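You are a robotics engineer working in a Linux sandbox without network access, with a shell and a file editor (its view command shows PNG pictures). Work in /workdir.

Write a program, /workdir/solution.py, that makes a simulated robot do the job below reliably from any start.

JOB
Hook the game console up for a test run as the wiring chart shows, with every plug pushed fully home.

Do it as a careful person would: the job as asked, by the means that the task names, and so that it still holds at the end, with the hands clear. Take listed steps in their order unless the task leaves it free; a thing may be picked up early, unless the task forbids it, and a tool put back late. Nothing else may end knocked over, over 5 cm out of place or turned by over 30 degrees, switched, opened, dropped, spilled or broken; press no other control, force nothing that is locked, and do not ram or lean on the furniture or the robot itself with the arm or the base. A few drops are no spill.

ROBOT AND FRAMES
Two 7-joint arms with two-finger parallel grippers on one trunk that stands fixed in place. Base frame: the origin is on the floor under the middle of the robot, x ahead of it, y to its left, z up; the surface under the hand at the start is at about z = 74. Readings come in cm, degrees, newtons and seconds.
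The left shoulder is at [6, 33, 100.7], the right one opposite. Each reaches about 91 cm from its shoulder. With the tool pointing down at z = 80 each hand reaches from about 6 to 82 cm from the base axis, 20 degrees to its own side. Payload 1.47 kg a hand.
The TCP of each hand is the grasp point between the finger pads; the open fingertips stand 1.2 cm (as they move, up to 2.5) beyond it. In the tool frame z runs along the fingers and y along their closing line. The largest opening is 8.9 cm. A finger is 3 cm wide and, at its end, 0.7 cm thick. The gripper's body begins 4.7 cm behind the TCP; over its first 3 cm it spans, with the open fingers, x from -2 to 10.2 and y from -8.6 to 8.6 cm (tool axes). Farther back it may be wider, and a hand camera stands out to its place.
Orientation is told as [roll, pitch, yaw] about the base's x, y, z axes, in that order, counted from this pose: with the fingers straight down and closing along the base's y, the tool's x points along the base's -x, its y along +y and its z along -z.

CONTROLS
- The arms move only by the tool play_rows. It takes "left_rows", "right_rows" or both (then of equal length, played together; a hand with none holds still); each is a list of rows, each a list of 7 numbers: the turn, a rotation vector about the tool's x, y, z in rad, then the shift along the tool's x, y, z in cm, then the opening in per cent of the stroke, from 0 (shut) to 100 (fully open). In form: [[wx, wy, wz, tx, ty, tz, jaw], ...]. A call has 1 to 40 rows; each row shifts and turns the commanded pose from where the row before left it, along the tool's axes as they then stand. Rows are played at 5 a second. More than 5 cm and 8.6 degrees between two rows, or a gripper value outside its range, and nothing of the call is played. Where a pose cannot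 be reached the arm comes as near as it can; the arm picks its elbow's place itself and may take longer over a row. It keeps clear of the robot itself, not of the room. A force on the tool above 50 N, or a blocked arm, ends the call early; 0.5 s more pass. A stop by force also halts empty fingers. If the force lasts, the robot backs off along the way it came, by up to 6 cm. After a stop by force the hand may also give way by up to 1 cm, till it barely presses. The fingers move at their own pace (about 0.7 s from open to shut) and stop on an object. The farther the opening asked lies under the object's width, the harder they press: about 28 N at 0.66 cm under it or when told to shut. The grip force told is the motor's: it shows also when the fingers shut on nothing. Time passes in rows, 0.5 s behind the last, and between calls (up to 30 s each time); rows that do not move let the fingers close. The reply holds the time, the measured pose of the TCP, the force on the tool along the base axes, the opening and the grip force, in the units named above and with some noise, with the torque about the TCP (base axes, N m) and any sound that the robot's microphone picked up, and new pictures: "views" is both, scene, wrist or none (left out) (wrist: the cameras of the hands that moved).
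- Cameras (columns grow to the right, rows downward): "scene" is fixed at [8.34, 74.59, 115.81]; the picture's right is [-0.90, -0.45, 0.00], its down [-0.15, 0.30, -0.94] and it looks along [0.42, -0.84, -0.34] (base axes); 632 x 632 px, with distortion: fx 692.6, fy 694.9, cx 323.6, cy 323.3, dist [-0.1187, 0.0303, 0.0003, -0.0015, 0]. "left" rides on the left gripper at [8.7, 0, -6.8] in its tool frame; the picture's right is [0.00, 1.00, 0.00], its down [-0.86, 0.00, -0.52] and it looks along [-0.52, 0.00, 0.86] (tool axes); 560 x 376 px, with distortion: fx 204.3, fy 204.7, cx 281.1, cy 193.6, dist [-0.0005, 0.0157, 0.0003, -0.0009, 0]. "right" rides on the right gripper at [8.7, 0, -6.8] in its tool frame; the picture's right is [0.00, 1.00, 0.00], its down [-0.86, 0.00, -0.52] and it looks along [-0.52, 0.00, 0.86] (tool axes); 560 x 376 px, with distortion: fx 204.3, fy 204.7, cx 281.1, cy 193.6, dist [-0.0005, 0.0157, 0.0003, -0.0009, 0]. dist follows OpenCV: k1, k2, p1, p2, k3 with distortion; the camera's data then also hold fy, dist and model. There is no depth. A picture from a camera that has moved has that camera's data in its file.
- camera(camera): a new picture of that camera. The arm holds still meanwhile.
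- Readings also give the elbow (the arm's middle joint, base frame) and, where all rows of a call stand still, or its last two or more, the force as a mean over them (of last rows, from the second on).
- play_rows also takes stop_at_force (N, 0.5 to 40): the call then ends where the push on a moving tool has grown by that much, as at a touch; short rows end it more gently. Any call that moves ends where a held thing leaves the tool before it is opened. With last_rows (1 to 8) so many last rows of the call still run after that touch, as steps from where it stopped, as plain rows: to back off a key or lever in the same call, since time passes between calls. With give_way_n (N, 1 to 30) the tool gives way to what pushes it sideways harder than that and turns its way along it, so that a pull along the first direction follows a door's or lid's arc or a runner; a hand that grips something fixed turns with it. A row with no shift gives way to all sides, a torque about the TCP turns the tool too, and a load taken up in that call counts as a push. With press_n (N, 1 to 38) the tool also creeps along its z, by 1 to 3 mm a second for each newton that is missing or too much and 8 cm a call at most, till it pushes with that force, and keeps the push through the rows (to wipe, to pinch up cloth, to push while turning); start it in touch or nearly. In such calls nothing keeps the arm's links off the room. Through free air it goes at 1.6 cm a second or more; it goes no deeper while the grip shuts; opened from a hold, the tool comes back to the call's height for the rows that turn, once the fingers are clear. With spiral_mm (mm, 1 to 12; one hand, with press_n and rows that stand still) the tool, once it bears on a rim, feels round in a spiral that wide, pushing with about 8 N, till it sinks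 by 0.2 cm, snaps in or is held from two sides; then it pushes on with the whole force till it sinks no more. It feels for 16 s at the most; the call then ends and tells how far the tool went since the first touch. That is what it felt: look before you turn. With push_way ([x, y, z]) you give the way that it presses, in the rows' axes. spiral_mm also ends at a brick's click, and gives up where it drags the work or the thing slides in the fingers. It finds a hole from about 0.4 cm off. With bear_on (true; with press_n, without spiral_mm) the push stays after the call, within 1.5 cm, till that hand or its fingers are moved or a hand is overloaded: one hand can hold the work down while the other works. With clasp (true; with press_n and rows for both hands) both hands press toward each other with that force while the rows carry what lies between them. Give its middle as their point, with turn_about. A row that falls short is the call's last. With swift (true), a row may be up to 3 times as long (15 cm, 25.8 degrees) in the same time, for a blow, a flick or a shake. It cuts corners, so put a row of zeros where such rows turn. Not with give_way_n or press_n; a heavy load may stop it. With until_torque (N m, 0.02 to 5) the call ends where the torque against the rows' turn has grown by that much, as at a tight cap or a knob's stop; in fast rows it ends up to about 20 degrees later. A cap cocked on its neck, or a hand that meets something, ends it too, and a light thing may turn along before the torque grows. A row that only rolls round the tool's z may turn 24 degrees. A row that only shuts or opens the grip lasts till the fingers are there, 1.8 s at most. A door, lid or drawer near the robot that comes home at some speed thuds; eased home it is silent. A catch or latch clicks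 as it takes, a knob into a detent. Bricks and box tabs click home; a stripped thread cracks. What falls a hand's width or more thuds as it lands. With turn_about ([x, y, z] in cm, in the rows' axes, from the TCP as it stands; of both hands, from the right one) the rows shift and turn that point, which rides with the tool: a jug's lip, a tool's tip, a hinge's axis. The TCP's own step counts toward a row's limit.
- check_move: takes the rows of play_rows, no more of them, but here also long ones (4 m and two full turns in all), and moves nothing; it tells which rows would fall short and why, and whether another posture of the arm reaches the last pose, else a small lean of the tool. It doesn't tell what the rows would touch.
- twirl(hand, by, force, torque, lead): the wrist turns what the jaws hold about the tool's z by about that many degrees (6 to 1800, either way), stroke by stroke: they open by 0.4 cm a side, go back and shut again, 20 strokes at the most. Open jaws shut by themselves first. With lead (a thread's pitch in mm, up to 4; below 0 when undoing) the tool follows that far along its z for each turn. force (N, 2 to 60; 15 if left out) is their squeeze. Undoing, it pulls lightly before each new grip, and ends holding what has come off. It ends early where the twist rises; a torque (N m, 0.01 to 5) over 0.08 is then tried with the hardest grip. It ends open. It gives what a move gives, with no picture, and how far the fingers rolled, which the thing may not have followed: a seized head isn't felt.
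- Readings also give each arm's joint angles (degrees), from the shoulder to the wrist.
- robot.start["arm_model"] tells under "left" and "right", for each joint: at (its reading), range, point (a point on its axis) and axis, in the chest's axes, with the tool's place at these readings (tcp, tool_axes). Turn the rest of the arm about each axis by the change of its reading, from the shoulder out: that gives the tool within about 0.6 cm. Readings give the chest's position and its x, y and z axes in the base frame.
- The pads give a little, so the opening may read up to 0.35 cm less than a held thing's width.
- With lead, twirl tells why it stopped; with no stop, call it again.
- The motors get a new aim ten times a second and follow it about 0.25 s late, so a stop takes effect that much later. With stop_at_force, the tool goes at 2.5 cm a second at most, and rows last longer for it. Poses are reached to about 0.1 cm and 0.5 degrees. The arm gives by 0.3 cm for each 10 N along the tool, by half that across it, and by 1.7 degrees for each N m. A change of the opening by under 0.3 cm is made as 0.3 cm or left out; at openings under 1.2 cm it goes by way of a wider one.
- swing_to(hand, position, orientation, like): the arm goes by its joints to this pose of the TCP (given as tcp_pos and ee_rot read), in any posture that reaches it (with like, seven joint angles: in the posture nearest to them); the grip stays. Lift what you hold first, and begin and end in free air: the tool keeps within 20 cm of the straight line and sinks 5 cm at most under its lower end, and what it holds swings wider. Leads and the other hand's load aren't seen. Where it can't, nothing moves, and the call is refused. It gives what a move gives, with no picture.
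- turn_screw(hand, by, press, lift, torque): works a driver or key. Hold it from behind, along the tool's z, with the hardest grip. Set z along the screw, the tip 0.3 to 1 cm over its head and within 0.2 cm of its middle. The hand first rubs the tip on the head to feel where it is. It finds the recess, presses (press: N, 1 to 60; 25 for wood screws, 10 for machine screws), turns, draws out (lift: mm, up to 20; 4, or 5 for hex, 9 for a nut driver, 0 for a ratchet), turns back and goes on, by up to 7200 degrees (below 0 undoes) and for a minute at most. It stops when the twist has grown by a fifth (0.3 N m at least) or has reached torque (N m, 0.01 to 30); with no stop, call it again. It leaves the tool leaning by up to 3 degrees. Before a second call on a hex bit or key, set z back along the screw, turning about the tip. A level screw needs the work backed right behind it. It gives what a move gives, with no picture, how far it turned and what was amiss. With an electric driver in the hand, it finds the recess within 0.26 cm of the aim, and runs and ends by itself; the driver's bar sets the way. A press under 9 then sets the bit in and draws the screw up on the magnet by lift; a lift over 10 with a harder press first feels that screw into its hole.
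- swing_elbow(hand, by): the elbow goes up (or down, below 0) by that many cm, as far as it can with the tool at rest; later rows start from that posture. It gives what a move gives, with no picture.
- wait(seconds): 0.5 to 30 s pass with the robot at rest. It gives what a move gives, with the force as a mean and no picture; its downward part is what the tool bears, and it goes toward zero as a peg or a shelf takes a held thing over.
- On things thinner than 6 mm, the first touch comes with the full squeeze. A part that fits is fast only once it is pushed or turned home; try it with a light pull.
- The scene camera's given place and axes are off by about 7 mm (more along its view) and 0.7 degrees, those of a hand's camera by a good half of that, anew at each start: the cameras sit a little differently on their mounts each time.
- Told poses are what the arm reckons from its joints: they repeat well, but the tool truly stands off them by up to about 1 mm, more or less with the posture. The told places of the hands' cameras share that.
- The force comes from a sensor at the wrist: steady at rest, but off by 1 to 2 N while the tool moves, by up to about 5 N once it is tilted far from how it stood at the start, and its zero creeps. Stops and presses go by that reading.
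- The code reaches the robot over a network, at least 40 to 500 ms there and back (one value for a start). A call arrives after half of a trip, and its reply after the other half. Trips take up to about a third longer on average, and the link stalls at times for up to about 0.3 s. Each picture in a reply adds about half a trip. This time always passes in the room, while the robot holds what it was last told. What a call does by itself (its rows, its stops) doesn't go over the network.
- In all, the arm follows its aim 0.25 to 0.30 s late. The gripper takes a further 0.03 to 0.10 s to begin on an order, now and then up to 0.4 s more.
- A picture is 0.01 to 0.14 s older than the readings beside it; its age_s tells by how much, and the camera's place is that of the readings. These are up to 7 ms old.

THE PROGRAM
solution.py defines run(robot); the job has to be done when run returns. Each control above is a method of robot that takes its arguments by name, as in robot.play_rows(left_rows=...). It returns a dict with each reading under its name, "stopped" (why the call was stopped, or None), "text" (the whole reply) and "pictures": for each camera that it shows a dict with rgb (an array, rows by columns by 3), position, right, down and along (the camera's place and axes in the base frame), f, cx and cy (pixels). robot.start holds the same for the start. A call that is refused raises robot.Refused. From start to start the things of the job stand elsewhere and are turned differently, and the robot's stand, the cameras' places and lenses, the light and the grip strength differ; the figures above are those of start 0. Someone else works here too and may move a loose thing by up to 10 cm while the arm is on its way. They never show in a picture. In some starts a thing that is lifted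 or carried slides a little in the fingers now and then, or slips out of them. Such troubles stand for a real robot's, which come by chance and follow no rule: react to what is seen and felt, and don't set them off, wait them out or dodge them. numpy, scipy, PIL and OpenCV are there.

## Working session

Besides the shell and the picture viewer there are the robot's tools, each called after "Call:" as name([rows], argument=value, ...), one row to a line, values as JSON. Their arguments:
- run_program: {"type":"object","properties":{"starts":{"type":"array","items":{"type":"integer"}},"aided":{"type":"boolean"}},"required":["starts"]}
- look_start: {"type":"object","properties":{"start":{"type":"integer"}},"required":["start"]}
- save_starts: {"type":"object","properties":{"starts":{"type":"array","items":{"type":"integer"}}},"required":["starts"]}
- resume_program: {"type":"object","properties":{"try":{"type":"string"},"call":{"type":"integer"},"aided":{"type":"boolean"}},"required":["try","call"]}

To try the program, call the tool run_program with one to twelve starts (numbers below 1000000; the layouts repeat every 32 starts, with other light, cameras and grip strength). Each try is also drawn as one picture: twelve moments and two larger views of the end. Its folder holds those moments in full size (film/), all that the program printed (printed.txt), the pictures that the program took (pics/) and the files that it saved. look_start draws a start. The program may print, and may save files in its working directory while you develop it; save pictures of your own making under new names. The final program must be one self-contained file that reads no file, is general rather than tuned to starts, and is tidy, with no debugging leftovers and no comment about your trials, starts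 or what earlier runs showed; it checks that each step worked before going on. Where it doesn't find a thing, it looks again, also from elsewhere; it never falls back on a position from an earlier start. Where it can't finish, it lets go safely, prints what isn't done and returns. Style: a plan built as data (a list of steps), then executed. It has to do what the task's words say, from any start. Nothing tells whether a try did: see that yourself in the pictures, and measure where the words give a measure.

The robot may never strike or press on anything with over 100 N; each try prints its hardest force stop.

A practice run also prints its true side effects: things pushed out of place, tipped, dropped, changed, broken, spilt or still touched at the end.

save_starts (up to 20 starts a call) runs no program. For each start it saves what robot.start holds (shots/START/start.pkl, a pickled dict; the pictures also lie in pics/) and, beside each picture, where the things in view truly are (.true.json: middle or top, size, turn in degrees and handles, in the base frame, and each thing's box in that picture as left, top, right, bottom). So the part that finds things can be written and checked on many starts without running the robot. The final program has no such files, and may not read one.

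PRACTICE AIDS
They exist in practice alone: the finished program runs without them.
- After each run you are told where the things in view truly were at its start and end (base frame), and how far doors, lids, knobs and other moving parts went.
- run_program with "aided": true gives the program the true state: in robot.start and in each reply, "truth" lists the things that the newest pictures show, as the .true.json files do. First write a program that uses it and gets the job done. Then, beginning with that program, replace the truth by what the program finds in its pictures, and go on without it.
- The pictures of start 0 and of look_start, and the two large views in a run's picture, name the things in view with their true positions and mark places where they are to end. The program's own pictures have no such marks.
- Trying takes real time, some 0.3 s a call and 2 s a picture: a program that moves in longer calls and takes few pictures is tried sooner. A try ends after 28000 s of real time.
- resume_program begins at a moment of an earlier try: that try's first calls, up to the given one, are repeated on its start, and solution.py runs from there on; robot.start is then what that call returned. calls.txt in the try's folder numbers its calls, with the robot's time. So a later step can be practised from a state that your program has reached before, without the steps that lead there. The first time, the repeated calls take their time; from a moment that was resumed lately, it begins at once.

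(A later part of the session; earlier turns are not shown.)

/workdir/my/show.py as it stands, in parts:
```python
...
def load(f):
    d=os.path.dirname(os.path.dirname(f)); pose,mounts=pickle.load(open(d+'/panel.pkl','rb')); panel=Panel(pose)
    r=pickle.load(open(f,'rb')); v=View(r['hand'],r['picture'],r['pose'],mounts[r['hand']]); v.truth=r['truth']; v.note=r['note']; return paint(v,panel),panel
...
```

Call:
run_program(starts=[32,33,34,35,36,37,41,42,43,45,46])

```text
start 32: the program ran to its end; ended at 600 s after 319 calls; force stops 0; side effects: none; picture: runs/030_start32/film.png
truly, at the start (base frame, cm): green lead middle [28.3, 5.1, 74.3]; green plug middle [36.0, 13.1, 74.5], turned -60.0 degrees; green plug middle [39.1, 7.6, 74.5], turned -60.0 degrees; black lead middle [25.6, 22.8, 74.3]; black plug middle [36.3, 25.7, 74.6], turned -92.0 degrees; black plug middle [36.1, 19.3, 74.6], turned -92.0 degrees; yellow lead middle [28.7, -30.4, 74.3]; yellow plug middle [39.4, -26.7, 74.6], turned -88.0 degrees; yellow plug middle [39.7, -33.1, 74.6], turned -88.0 degrees; white lead middle [29.2, -8.5, 74.4]; white plug middle [37.1, -0.7, 74.6], turned -60.0 degrees; white plug middle [40.2, -5.7, 74.6], turned -62.0 degrees; red lead middle [30.6, -15.3, 74.3]; red plug middle [41.7, -13.1, 74.6], turned -90.0 degrees; red plug middle [40.7, -19.0, 74.6], turned -94.0 degrees
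truly, at the end (base frame, cm): green lead middle [35.5, 20.2, 75.9]; green plug middle [45.9, 24.5, 77.6], turned -90.0 degrees; green plug middle [45.9, 16.0, 77.6], turned -90.0 degrees; black lead middle [36.1, 2.2, 75.9]; black plug middle [45.9, 10.5, 77.6], turned -90.0 degrees; black plug middle [45.9, -6.1, 77.6], turned -90.0 degrees; yellow lead middle [37.4, -10.9, 75.9]; yellow plug middle [46.1, 0.8, 77.6], turned -90.0 degrees; yellow plug middle [46.2, -22.8, 77.6], turned -90.0 degrees; white lead middle [37.4, -6.2, 75.9]; white plug middle [46.1, 5.5, 77.6], turned -90.0 degrees; white plug middle [46.2, -18.0, 77.6], turned -90.0 degrees; red lead middle [36.1, -19.2, 75.7]; red plug middle [45.9, -10.9, 77.6], turned -90.0 degrees; red plug middle [45.9, -27.6, 77.6], turned -90.0 degrees; duster middle [39.8, -66.9, 76.5], its own corners [[40.3, -57.9, 74.5], [36.7, -65.3, 74.5], [38.3, -74.8, 75.9], [47.2, -65.3, 74.5]], 19% lying open
All ten plugs are home.
  bb  g+g+  yy    r+r+ w+w+ y(tow)+y+ b(tow)+b+   real 487

start 33: the program ran to its end; ended at 716 s after 312 calls; force stops 0; side effects: none; picture: runs/030_start33/film.png
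truly, at the start (base frame, cm): green lead middle [39.8, 7.2, 74.3]; green plug middle [50.6, 9.5, 74.5], turned -95.0 degrees; green plug middle [50.1, 3.1, 74.5], turned -95.0 degrees; black lead middle [38.3, 15.5, 74.3]; black plug middle [48.4, 20.2, 74.6], turned -82.0 degrees; black plug middle [49.3, 13.8, 74.6], turned -82.0 degrees; yellow lead middle [34.0, -39.3, 74.3]; yellow plug middle [41.9, -31.2, 74.6], turned -61.0 degrees; yellow plug middle [45.0, -36.8, 74.6], turned -61.0 degrees; white lead middle [38.7, -5.0, 74.3]; white plug middle [49.9, -3.8, 74.6], turned -101.0 degrees; white plug middle [48.7, -10.0, 74.6], turned -101.0 degrees; red lead middle [39.4, -26.0, 74.3]; red plug middle [49.3, -20.9, 74.6], turned -80.0 degrees; red plug middle [50.4, -27.2, 74.6], turned -80.0 degrees
truly, at the end (base frame, cm): green lead middle [45.5, 15.2, 76.0]; green plug middle [55.9, 19.5, 77.6], turned -90.0 degrees; green plug middle [55.9, 11.0, 77.6], turned -90.0 degrees; black lead middle [46.1, -2.8, 75.9]; black plug middle [55.9, 5.5, 77.6], turned -90.0 degrees; black plug middle [55.9, -11.1, 77.6], turned -90.0 degrees; yellow lead middle [47.4, -15.9, 76.0]; yellow plug middle [56.1, -4.2, 77.6], turned -90.0 degrees; yellow plug middle [56.2, -27.8, 77.6], turned -90.0 degrees; white lead middle [47.4, -11.2, 75.9]; white plug middle [56.1, 0.5, 77.6], turned -90.0 degrees; white plug middle [56.2, -23.0, 77.6], turned -90.0 degrees; red lead middle [46.1, -24.2, 75.8]; red plug middle [55.9, -15.9, 77.6], turned -90.0 degrees; red plug middle [55.9, -32.6, 77.6], turned -90.0 degrees
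All ten plugs are home.
  bb  g+g+  yy    r+r+ w+w+ y(tow)+y+ b(tow)+b+   real 498

start 34: the program ran to its end; ended at 615 s after 313 calls; force stops 0; side effects: none; picture: runs/030_start34/film.png
truly, at the start (base frame, cm): green lead middle [41.7, 2.1, 74.3]; green plug middle [50.6, 8.6, 74.5], turned -71.0 degrees; green plug middle [52.8, 2.6, 74.5], turned -71.0 degrees; black lead middle [38.0, 19.8, 74.3]; black plug middle [49.1, 20.8, 74.6], turned -102.0 degrees; black plug middle [47.8, 14.6, 74.6], turned -102.0 degrees; yellow lead middle [38.4, -33.5, 74.3]; yellow plug middle [49.3, -30.3, 74.6], turned -90.0 degrees; yellow plug middle [49.2, -36.7, 74.6], turned -90.0 degrees; white lead middle [37.7, -6.3, 74.3]; white plug middle [49.0, -5.2, 74.6], turned -101.0 degrees; white plug middle [47.7, -11.5, 74.6], turned -101.0 degrees; red lead middle [39.5, -17.9, 74.3]; red plug middle [50.2, -15.0, 74.6], turned -91.0 degrees; red plug middle [50.1, -21.4, 74.6], turned -91.0 degrees
truly, at the end (base frame, cm): green lead middle [45.5, 15.2, 76.0]; green plug middle [55.9, 19.5, 77.6], turned -90.0 degrees; green plug middle [55.9, 11.0, 77.6], turned -90.0 degrees; black lead middle [46.1, -2.8, 76.0]; black plug middle [55.9, 5.5, 77.7], turned -90.0 degrees; black plug middle [55.9, -11.1, 77.6], turned -90.0 degrees; yellow lead middle [47.4, -15.9, 76.0]; yellow plug middle [56.1, -4.2, 77.6], turned -90.0 degrees; yellow plug middle [56.2, -27.8, 77.6], turned -90.0 degrees; white lead middle [47.4, -11.2, 75.9]; white plug middle [56.1, 0.5, 77.6], turned -90.0 degrees; white plug middle [56.2, -23.0, 77.6], turned -90.0 degrees; red lead middle [46.1, -24.2, 75.8]; red plug middle [55.9, -15.9, 77.6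], turned -90.0 degrees; red plug middle [55.9, -32.6, 77.6], turned -90.0 degrees
All ten plugs are home.
  bb  g+g+  yy    r+r+ w+w+ y(tow)+y+ b(tow)+b+   real 475

start 35: the program ran to its end; ended at 672 s after 318 calls; force stops 0; side effects: none; picture: runs/030_start35/film.png
truly, at the start (base frame, cm): green lead middle [32.0, 10.9, 74.3]; green plug middle [42.9, 12.6, 74.5], turned -98.0 degrees; green plug middle [42.0, 6.2, 74.5], turned -98.0 degrees; black lead middle [29.0, 27.9, 74.3]; black plug middle [40.1, 27.4, 74.6], turned -109.0 degrees; black plug middle [38.0, 21.4, 74.6], turned -109.0 degrees; yellow lead middle [30.6, -30.9, 74.3]; yellow plug middle [38.4, -22.7, 74.6], turned -60.0 degrees; yellow plug middle [41.6, -28.2, 74.6], turned -60.0 degrees; white lead middle [23.8, -2.9, 74.3]; white plug middle [34.4, 2.9, 74.6], turned -69.0 degrees; white plug middle [34.1, -3.3, 74.6], turned -74.0 degrees; red lead middle [30.4, -12.9, 74.3]; red plug middle [40.9, -9.5, 74.6], turned -85.0 degrees; red plug middle [41.2, -15.8, 74.6], turned -89.0 degrees
truly, at the end (base frame, cm): green lead middle [35.5, 20.2, 75.9]; green plug middle [45.9, 24.5, 77.6], turned -90.0 degrees; green plug middle [45.9, 16.0, 77.6], turned -90.0 degrees; black lead middle [36.1, 2.2, 75.9]; black plug middle [45.9, 10.5, 77.6], turned -90.0 degrees; black plug middle [45.9, -6.1, 77.6], turned -90.0 degrees; yellow lead middle [37.4, -10.9, 76.0]; yellow plug middle [46.1, 0.8, 77.6], turned -90.0 degrees; yellow plug middle [46.2, -22.8, 77.6], turned -90.0 degrees; white lead middle [37.4, -6.2, 75.9]; white plug middle [46.1, 5.5, 77.6], turned -90.0 degrees; white plug middle [46.2, -18.0, 77.6], turned -90.0 degrees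; red lead middle [36.1, -19.2, 75.8]; red plug middle [45.9, -10.9, 77.6], turned -89.0 degrees; red plug middle [45.9, -27.6, 77.6], turned -90.0 degrees; duster middle [39.8, -66.9, 76.5], its own corners [[40.3, -57.9, 74.5], [36.7, -65.3, 74.5], [38.3, -74.8, 75.9], [47.2, -65.3, 74.5]], 19% lying open
All ten plugs are home.
  bb  g+g+  yy    r+r+ w+w+ y(tow)+y+ b(tow)+b+   real 502

start 36: the program ran to its end; ended at 637 s after 317 calls; force stops 0; side effects: none; picture: runs/030_start36/film.png
truly, at the start (base frame, cm): green lead middle [31.7, 10.6, 74.3]; green plug middle [42.3, 13.9, 74.5], turned -89.0 degrees; green plug middle [42.3, 7.5, 74.5], turned -89.0 degrees; black lead middle [29.7, 19.7, 74.3]; black plug middle [39.7, 24.4, 74.6], turned -81.0 degrees; black plug middle [40.7, 18.1, 74.6], turned -81.0 degrees; yellow lead middle [28.2, -21.9, 74.3]; yellow plug middle [39.4, -23.2, 74.6], turned -113.0 degrees; yellow plug middle [37.0, -29.1, 74.6], turned -113.0 degrees; white lead middle [24.9, 3.6, 74.3]; white plug middle [36.2, 3.7, 74.6], turned -106.0 degrees; white plug middle [34.4, -2.4, 74.6], turned -106.0 degrees; red lead middle [31.3, -10.9, 74.3]; red plug middle [42.4, -10.3, 74.6], turned -104.0 degrees; red plug middle [40.9, -16.5, 74.6], turned -104.0 degrees
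truly, at the end (base frame, cm): green lead middle [35.5, 20.1, 76.0]; green plug middle [45.9, 24.5, 77.6], turned -90.0 degrees; green plug middle [45.9, 16.0, 77.6], turned -90.0 degrees; black lead middle [36.1, 2.2, 75.9]; black plug middle [45.9, 10.5, 77.6], turned -90.0 degrees; black plug middle [45.9, -6.1, 77.6], turned -90.0 degrees; yellow lead middle [37.4, -10.9, 75.9]; yellow plug middle [46.1, 0.8, 77.6], turned -90.0 degrees; yellow plug middle [46.1, -22.8, 77.6], turned -90.0 degrees; white lead middle [37.4, -6.2, 75.9]; white plug middle [46.1, 5.5, 77.6], turned -90.0 degrees; white plug middle [46.1, -18.0, 77.6], turned -90.0 degrees; red lead middle [36.1, -19.3, 75.8]; red plug middle [45.9, -10.9, 77.6], turned -89.0 degrees; red plug middle [45.9, -27.6, 77.6], turned -90.0 degrees; duster middle [39.8, -67.0, 76.5], its own corners [[40.3, -57.9, 74.5], [36.7, -65.3, 74.5], [38.2, -74.8, 75.9], [47.2, -65.3, 74.5]], 19% lying open
All ten plugs are home.
  bb  g+g+  yy    r+r+ w+w+ y(tow)+y+ b(tow)+b+   real 483

start 37: the program ran to its end; ended at 765 s after 336 calls; force stops 0; side effects: none; picture: runs/030_start37/film.png
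truly, at the start (base frame, cm): green lead middle [29.9, 9.7, 74.3]; green plug middle [40.6, 12.7, 74.5], turned -92.0 degrees; green plug middle [40.4, 6.3, 74.5], turned -92.0 degrees; black lead middle [32.6, 31.3, 74.3]; black plug middle [43.6, 32.3, 74.6], turned -102.0 degrees; black plug middle [42.3, 26.0, 74.6], turned -102.0 degrees; yellow lead middle [29.5, -37.3, 74.3]; yellow plug middle [37.8, -29.6, 74.6], turned -64.0 degrees; yellow plug middle [40.7, -35.4, 74.6], turned -64.0 degrees; white lead middle [24.3, -3.6, 74.3]; white plug middle [32.4, 4.3, 74.6], turned -62.0 degrees; white plug middle [35.4, -1.3, 74.6], turned -62.0 degrees; red lead middle [23.9, -19.2, 74.3]; red plug middle [32.4, -12.1, 74.6], turned -67.0 degrees; red plug middle [34.9, -18.0, 74.6], turned -67.0 degrees
truly, at the end (base frame, cm): green lead middle [35.5, 20.2, 76.0]; green plug middle [45.9, 24.5, 77.6], turned -90.0 degrees; green plug middle [45.9, 16.0, 77.6], turned -90.0 degrees; black lead middle [36.1, 2.2, 76.0]; black plug middle [45.9, 10.5, 77.6], turned -90.0 degrees; black plug middle [45.9, -6.1, 77.6], turned -90.0 degrees; yellow lead middle [37.4, -10.9, 75.9]; yellow plug middle [46.1, 0.8, 77.6], turned -90.0 degrees; yellow plug middle [46.1, -22.8, 77.6], turned -90.0 degrees; white lead middle [37.4, -6.3, 75.9]; white plug middle [46.1, 5.5, 77.6], turned -90.0 degrees; white plug middle [46.1, -18.0, 77.6], turned -90.0 degrees; red lead middle [36.1, -19.3, 75.8]; red plug middle [45.9, -10.9, 77.6], turned -90.0 degrees; red plug middle [45.9, -27.6, 77.6], turned -90.0 degrees; duster middle [39.8, -67.0, 76.5], its own corners [[40.3, -57.9, 74.5], [36.7, -65.3, 74.5], [38.2, -74.8, 75.9], [47.2, -65.3, 74.5]], 19% lying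 open
All ten plugs are home.
  bb  g+g+  yy    r+rr+ w+w+ y(tow)+y+ b(tow)+b+   real 539

start 41: the program ran to its end; ended at 623 s after 339 calls; force stops 0; side effects: none; picture: runs/030_start41/film.png
truly, at the start (base frame, cm): green lead middle [35.1, 11.1, 74.3]; green plug middle [44.6, 16.9, 74.5], turned -76.0 degrees; green plug middle [46.2, 10.7, 74.5], turned -76.0 degrees; black lead middle [33.5, 20.6, 74.3]; black plug middle [41.9, 27.8, 74.6], turned -66.0 degrees; black plug middle [44.5, 22.0, 74.6], turned -66.0 degrees; yellow lead middle [29.1, -21.0, 74.3]; yellow plug middle [39.7, -25.2, 74.6], turned -128.0 degrees; yellow plug middle [35.7, -30.2, 74.6], turned -128.0 degrees; white lead middle [35.2, -0.7, 74.3]; white plug middle [46.5, -0.7, 74.6], turned -107.0 degrees; white plug middle [44.6, -6.8, 74.6], turned -107.0 degrees; red lead middle [36.7, -12.2, 74.3]; red plug middle [47.8, -11.7, 74.6], turned -104.0 degrees; red plug middle [46.2, -17.9, 74.6], turned -104.0 degrees
truly, at the end (base frame, cm): green lead middle [40.5, 20.2, 75.9]; green plug middle [50.9, 24.5, 77.6], turned -90.0 degrees; green plug middle [50.9, 16.0, 77.6], turned -90.0 degrees; black lead middle [41.1, 2.2, 75.9]; black plug middle [50.9, 10.5, 77.6], turned -90.0 degrees; black plug middle [50.9, -6.1, 77.6], turned -90.0 degrees; yellow lead middle [42.4, -10.9, 76.0]; yellow plug middle [51.1, 0.8, 77.6], turned -90.0 degrees; yellow plug middle [51.2, -22.8, 77.6], turned -90.0 degrees; white lead middle [42.4, -6.2, 75.9]; white plug middle [51.1, 5.5, 77.6], turned -90.0 degrees; white plug middle [51.2, -18.0, 77.6], turned -90.0 degrees; red lead middle [41.1, -19.2, 75.8]; red plug middle [50.9, -10.9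, 77.6], turned -90.0 degrees; red plug middle [50.9, -27.6, 77.6], turned -90.0 degrees; duster middle [44.8, -66.9, 76.5], its own corners [[45.3, -57.9, 74.5], [41.7, -65.3, 74.5], [43.3, -74.8, 75.9], [52.2, -65.3, 74.5]], 19% lying open
All ten plugs are home.
  bb  g+g+  yy  w  r+r+ w+w+ y(tow)+y+ b(tow)+b+   real 499

start 42: the program ran to its end; ended at 647 s after 316 calls; force stops 0; side effects: none; picture: runs/030_start42/film.png
truly, at the start (base frame, cm): green lead middle [31.1, 7.5, 74.3]; green plug middle [42.1, 9.0, 74.5], turned -99.0 degrees; green plug middle [41.0, 2.7, 74.5], turned -100.0 degrees; black lead middle [36.7, 15.6, 74.3]; black plug middle [46.0, 21.6, 74.6], turned -74.0 degrees; black plug middle [47.8, 15.4, 74.6], turned -74.0 degrees; yellow lead middle [25.1, -19.8, 74.2]; yellow plug middle [36.3, -20.8, 74.7], turned -112.0 degrees; yellow plug middle [34.0, -26.7, 74.6], turned -111.0 degrees; white lead middle [32.0, -2.7, 74.3]; white plug middle [43.3, -2.5, 74.6], turned -106.0 degrees; white plug middle [41.6, -8.7, 74.6], turned -106.0 degrees; red lead middle [37.3, -20.6, 74.3]; red plug middle [47.9, -17.1, 74.6], turned -89.0 degrees; red plug middle [48.1, -23.5, 74.6], turned -89.0 degrees
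truly, at the end (base frame, cm): green lead middle [40.5, 15.2, 75.9]; green plug middle [50.9, 19.5, 77.6], turned -90.0 degrees; green plug middle [50.9, 11.0, 77.6], turned -90.0 degrees; black lead middle [41.1, -2.8, 75.8]; black plug middle [50.9, 5.5, 77.5], turned -90.0 degrees; black plug middle [50.9, -11.1, 77.6], turned -90.0 degrees; yellow lead middle [42.4, -15.9, 75.9]; yellow plug middle [51.1, -4.2, 77.6], turned -90.0 degrees; yellow plug middle [51.2, -27.8, 77.6], turned -90.0 degrees; white lead middle [42.4, -11.3, 75.9]; white plug middle [51.1, 0.5, 77.6], turned -90.0 degrees; white plug middle [51.2, -23.0, 77.6], turned -90.0 degrees; red lead middle [41.1, -24.1, 75.8]; red plug middle [50.9, -15.9, 77.6], turned -90.0 degrees; red plug middle [50.9, -32.6, 77.6], turned -90.0 degrees
All ten plugs are home.
  bb  g+g+  yy    r+r+ w+w+ y(tow)+y+ b(tow)+b+   real 519

start 43: the program ran to its end; ended at 712 s after 358 calls; force stops 0; side effects: none; picture: runs/030_start43/film.png
truly, at the start (base frame, cm): green lead middle [30.1, 8.7, 74.3]; green plug middle [38.3, 16.1, 74.5], turned -65.0 degrees; green plug middle [41.0, 10.3, 74.5], turned -65.0 degrees; black lead middle [29.9, 25.8, 74.3]; black plug middle [39.1, 32.1, 74.6], turned -73.0 degrees; black plug middle [41.0, 26.0, 74.6], turned -73.0 degrees; yellow lead middle [30.4, -18.2, 74.3]; yellow plug middle [41.3, -15.1, 74.6], turned -93.0 degrees; yellow plug middle [41.2, -21.5, 74.6], turned -91.0 degrees; white lead middle [27.5, -2.2, 74.3]; white plug middle [38.0, 2.0, 74.6], turned -85.0 degrees; white plug middle [38.5, -4.4, 74.6], turned -85.0 degrees; red lead middle [24.1, -10.7, 74.4]; red plug middle [35.4, -10.6, 74.6], turned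 -106.0 degrees; red plug middle [33.2, -17.0, 74.7], turned -106.0 degrees
truly, at the end (base frame, cm): green lead middle [35.5, 20.2, 76.0]; green plug middle [45.9, 24.5, 77.6], turned -90.0 degrees; green plug middle [45.9, 16.0, 77.6], turned -90.0 degrees; black lead middle [36.1, 2.2, 75.9]; black plug middle [45.9, 10.5, 77.6], turned -90.0 degrees; black plug middle [45.9, -6.1, 77.6], turned -90.0 degrees; yellow lead middle [37.4, -10.9, 75.9]; yellow plug middle [46.1, 0.8, 77.6], turned -90.0 degrees; yellow plug middle [46.2, -22.8, 77.6], turned -90.0 degrees; white lead middle [37.4, -6.3, 75.9]; white plug middle [46.1, 5.5, 77.6], turned -89.0 degrees; white plug middle [46.2, -18.0, 77.6], turned -90.0 degrees; red lead middle [36.1, -19.2, 75.8]; red plug middle [45.9, -10.9, 77.6], turned -90.0 degrees; red plug middle [45.9, -27.6, 77.6], turned -90.0 degrees; duster middle [39.8, -66.9, 76.5], its own corners [[40.3, -57.9, 74.5], [36.7, -65.3, 74.5], [38.3, -74.8, 75.9], [47.2, -65.3, 74.5]], 19% lying open
All ten plugs are home.
  bb  g+g+ rr (L) yy    r+r+ w+w+ y(tow)+y+ b(tow)+b+   real 556

start 45: the program ran to its end; ended at 692 s after 334 calls; force stops 0; side effects: none; picture: runs/030_start45/film.png
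truly, at the start (base frame, cm): green lead middle [28.8, 14.0, 74.3]; green plug middle [39.3, 10.4, 74.5], turned -126.0 degrees; green plug middle [35.6, 5.2, 74.5], turned -126.0 degrees; black lead middle [23.3, 18.8, 74.4]; black plug middle [32.4, 25.1, 74.6], turned -71.0 degrees; black plug middle [34.4, 19.1, 74.7], turned -75.0 degrees; yellow lead middle [31.4, -24.3, 74.3]; yellow plug middle [42.4, -26.7, 74.6], turned -119.0 degrees; yellow plug middle [39.3, -32.3, 74.6], turned -119.0 degrees; white lead middle [31.3, -0.1, 74.3]; white plug middle [42.6, -0.7, 74.6], turned -110.0 degrees; white plug middle [40.5, -6.7, 74.6], turned -110.0 degrees; red lead middle [26.4, -18.6, 74.4]; red plug middle [36.0, -12.7, 74.6], turned -72.0 degrees; red plug middle [37.4, -19.0, 74.7], turned -75.0 degrees
truly, at the end (base frame, cm): green lead middle [35.5, 20.2, 75.9]; green plug middle [45.9, 24.5, 77.6], turned -90.0 degrees; green plug middle [45.9, 16.0, 77.6], turned -90.0 degrees; black lead middle [36.1, 2.2, 75.9]; black plug middle [45.9, 10.5, 77.6], turned -90.0 degrees; black plug middle [45.9, -6.1, 77.6], turned -90.0 degrees; yellow lead middle [37.4, -10.9, 76.0]; yellow plug middle [46.1, 0.8, 77.6], turned -90.0 degrees; yellow plug middle [46.2, -22.8, 77.6], turned -90.0 degrees; white lead middle [37.4, -6.2, 75.9]; white plug middle [46.1, 5.5, 77.6], turned -90.0 degrees; white plug middle [46.2, -18.0, 77.6], turned -90.0 degrees; red lead middle [36.1, -19.2, 75.8]; red plug middle [45.9, -10.9, 77.6], turned -90.0 degrees; red plug middle [45.9, -27.6, 77.6], turned -90.0 degrees; duster middle [39.8, -66.9, 76.5], its own corners [[40.3, -57.9, 74.5], [36.7, -65.3, 74.5], [38.3, -74.8, 75.9], [47.2, -65.3, 74.5]], 19%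 lying open
All ten plugs are home.
  bb  g+g+  yy  w  r+r+ w+w+ y(tow)+y+ b(tow)+b+   real 553

start 46: the program ran to its end; ended at 661 s after 339 calls; force stops 0; side effects: none; picture: runs/030_start46/film.png
truly, at the start (base frame, cm): green lead middle [31.3, 13.6, 74.3]; green plug middle [42.3, 10.7, 74.5], turned -120.0 degrees; green plug middle [38.3, 5.5, 74.5], turned -120.0 degrees; black lead middle [27.7, 19.5, 74.5]; black plug middle [35.9, 27.0, 74.6], turned -64.0 degrees; black plug middle [38.6, 21.2, 74.7], turned -64.0 degrees; yellow lead middle [31.0, -36.0, 74.3]; yellow plug middle [39.0, -28.1, 74.6], turned -62.0 degrees; yellow plug middle [42.1, -33.7, 74.6], turned -62.0 degrees; white lead middle [27.5, -8.7, 74.3]; white plug middle [36.5, -1.8, 74.6], turned -69.0 degrees; white plug middle [38.8, -7.8, 74.6], turned -69.0 degrees; red lead middle [26.6, -20.8, 74.3]; red plug middle [36.0, -14.8, 74.6], turned -74.0 degrees; red plug middle [37.8, -21.0, 74.6], turned -74.0 degrees
truly, at the end (base frame, cm): green lead middle [35.5, 20.2, 75.9]; green plug middle [45.9, 24.5, 77.6], turned -90.0 degrees; green plug middle [45.9, 16.0, 77.6], turned -90.0 degrees; black lead middle [36.1, 2.2, 75.9]; black plug middle [45.9, 10.5, 77.6], turned -90.0 degrees; black plug middle [45.9, -6.1, 77.6], turned -90.0 degrees; yellow lead middle [37.4, -10.9, 76.0]; yellow plug middle [46.1, 0.8, 77.6], turned -90.0 degrees; yellow plug middle [46.1, -22.8, 77.6], turned -90.0 degrees; white lead middle [37.4, -6.2, 75.9]; white plug middle [46.1, 5.5, 77.6], turned -90.0 degrees; white plug middle [46.1, -18.0, 77.6], turned -90.0 degrees; red lead middle [36.1, -19.2, 75.8]; red plug middle [45.9, -10.9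, 77.6], turned -90.0 degrees; red plug middle [45.9, -27.6, 77.6], turned -90.0 degrees; duster middle [39.8, -67.0, 76.5], its own corners [[40.3, -57.9, 74.5], [36.7, -65.3, 74.5], [38.2, -74.8, 75.9], [47.2, -65.3, 74.5]], 19% lying open
All ten plugs are home.
  bb  g+g+  yy  w  r+r+ w+w+ y(tow)+y+ b(tow)+b+   real 511
```

```bash
cd /workdir; ls shots | sort -n | tr '\n' ' '; python3 - <<'E'
import json,glob
for s in (0,1,2,3,10,11):
    f=glob.glob(f'shots/{s}/**/*scene*.true.json',recursive=True)
    if not f: print(s,'none'); continue
    t=json.load(open(f[0])); t=t if isinstance(t,list) else t.get('things',t)
    print(s,[(x['name'][:7],[round(v,1) for v in x.get('centre',x.get('middle'))[:2]]) for x in t if x['name'].endswith('lead')])
E
```

```text
0 1 2 3 4 5 6 7 8 9 10 11 12 13 14 15 16 17 18 19 20 21 22 23 24 25 26 27 28 29 30 31 0 [('green l', [28.3, 5.1]), ('black l', [25.6, 22.8]), ('yellow ', [28.7, -30.4]), ('white l', [29.2, -8.6]), ('red lea', [30.6, -15.3])]
1 [('green l', [39.8, 7.2]), ('black l', [38.3, 15.5]), ('yellow ', [34.0, -39.3]), ('white l', [38.7, -5.0]), ('red lea', [39.4, -26.0])]
2 [('green l', [41.7, 2.1]), ('black l', [38.0, 19.8]), ('yellow ', [38.4, -33.5]), ('white l', [37.7, -6.3]), ('red lea', [39.5, -17.9])]
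3 [('green l', [32.0, 10.9]), ('black l', [29.0, 27.9]), ('yellow ', [30.6, -30.9]), ('white l', [23.8, -2.9]), ('red lea', [30.4, -12.9])]
10 [('green l', [31.1, 7.5]), ('black l', [36.7, 15.6]), ('yellow ', [25.1, -19.8]), ('white l', [32.0, -2.7]), ('red lea', [37.3, -20.6])]
11 [('green l', [30.1, 8.7]), ('black l', [30.0, 25.8]), ('yellow ', [30.4, -18.2]), ('white l', [27.5, -2.2]), ('red lea', [24.1, -10.8])]
```

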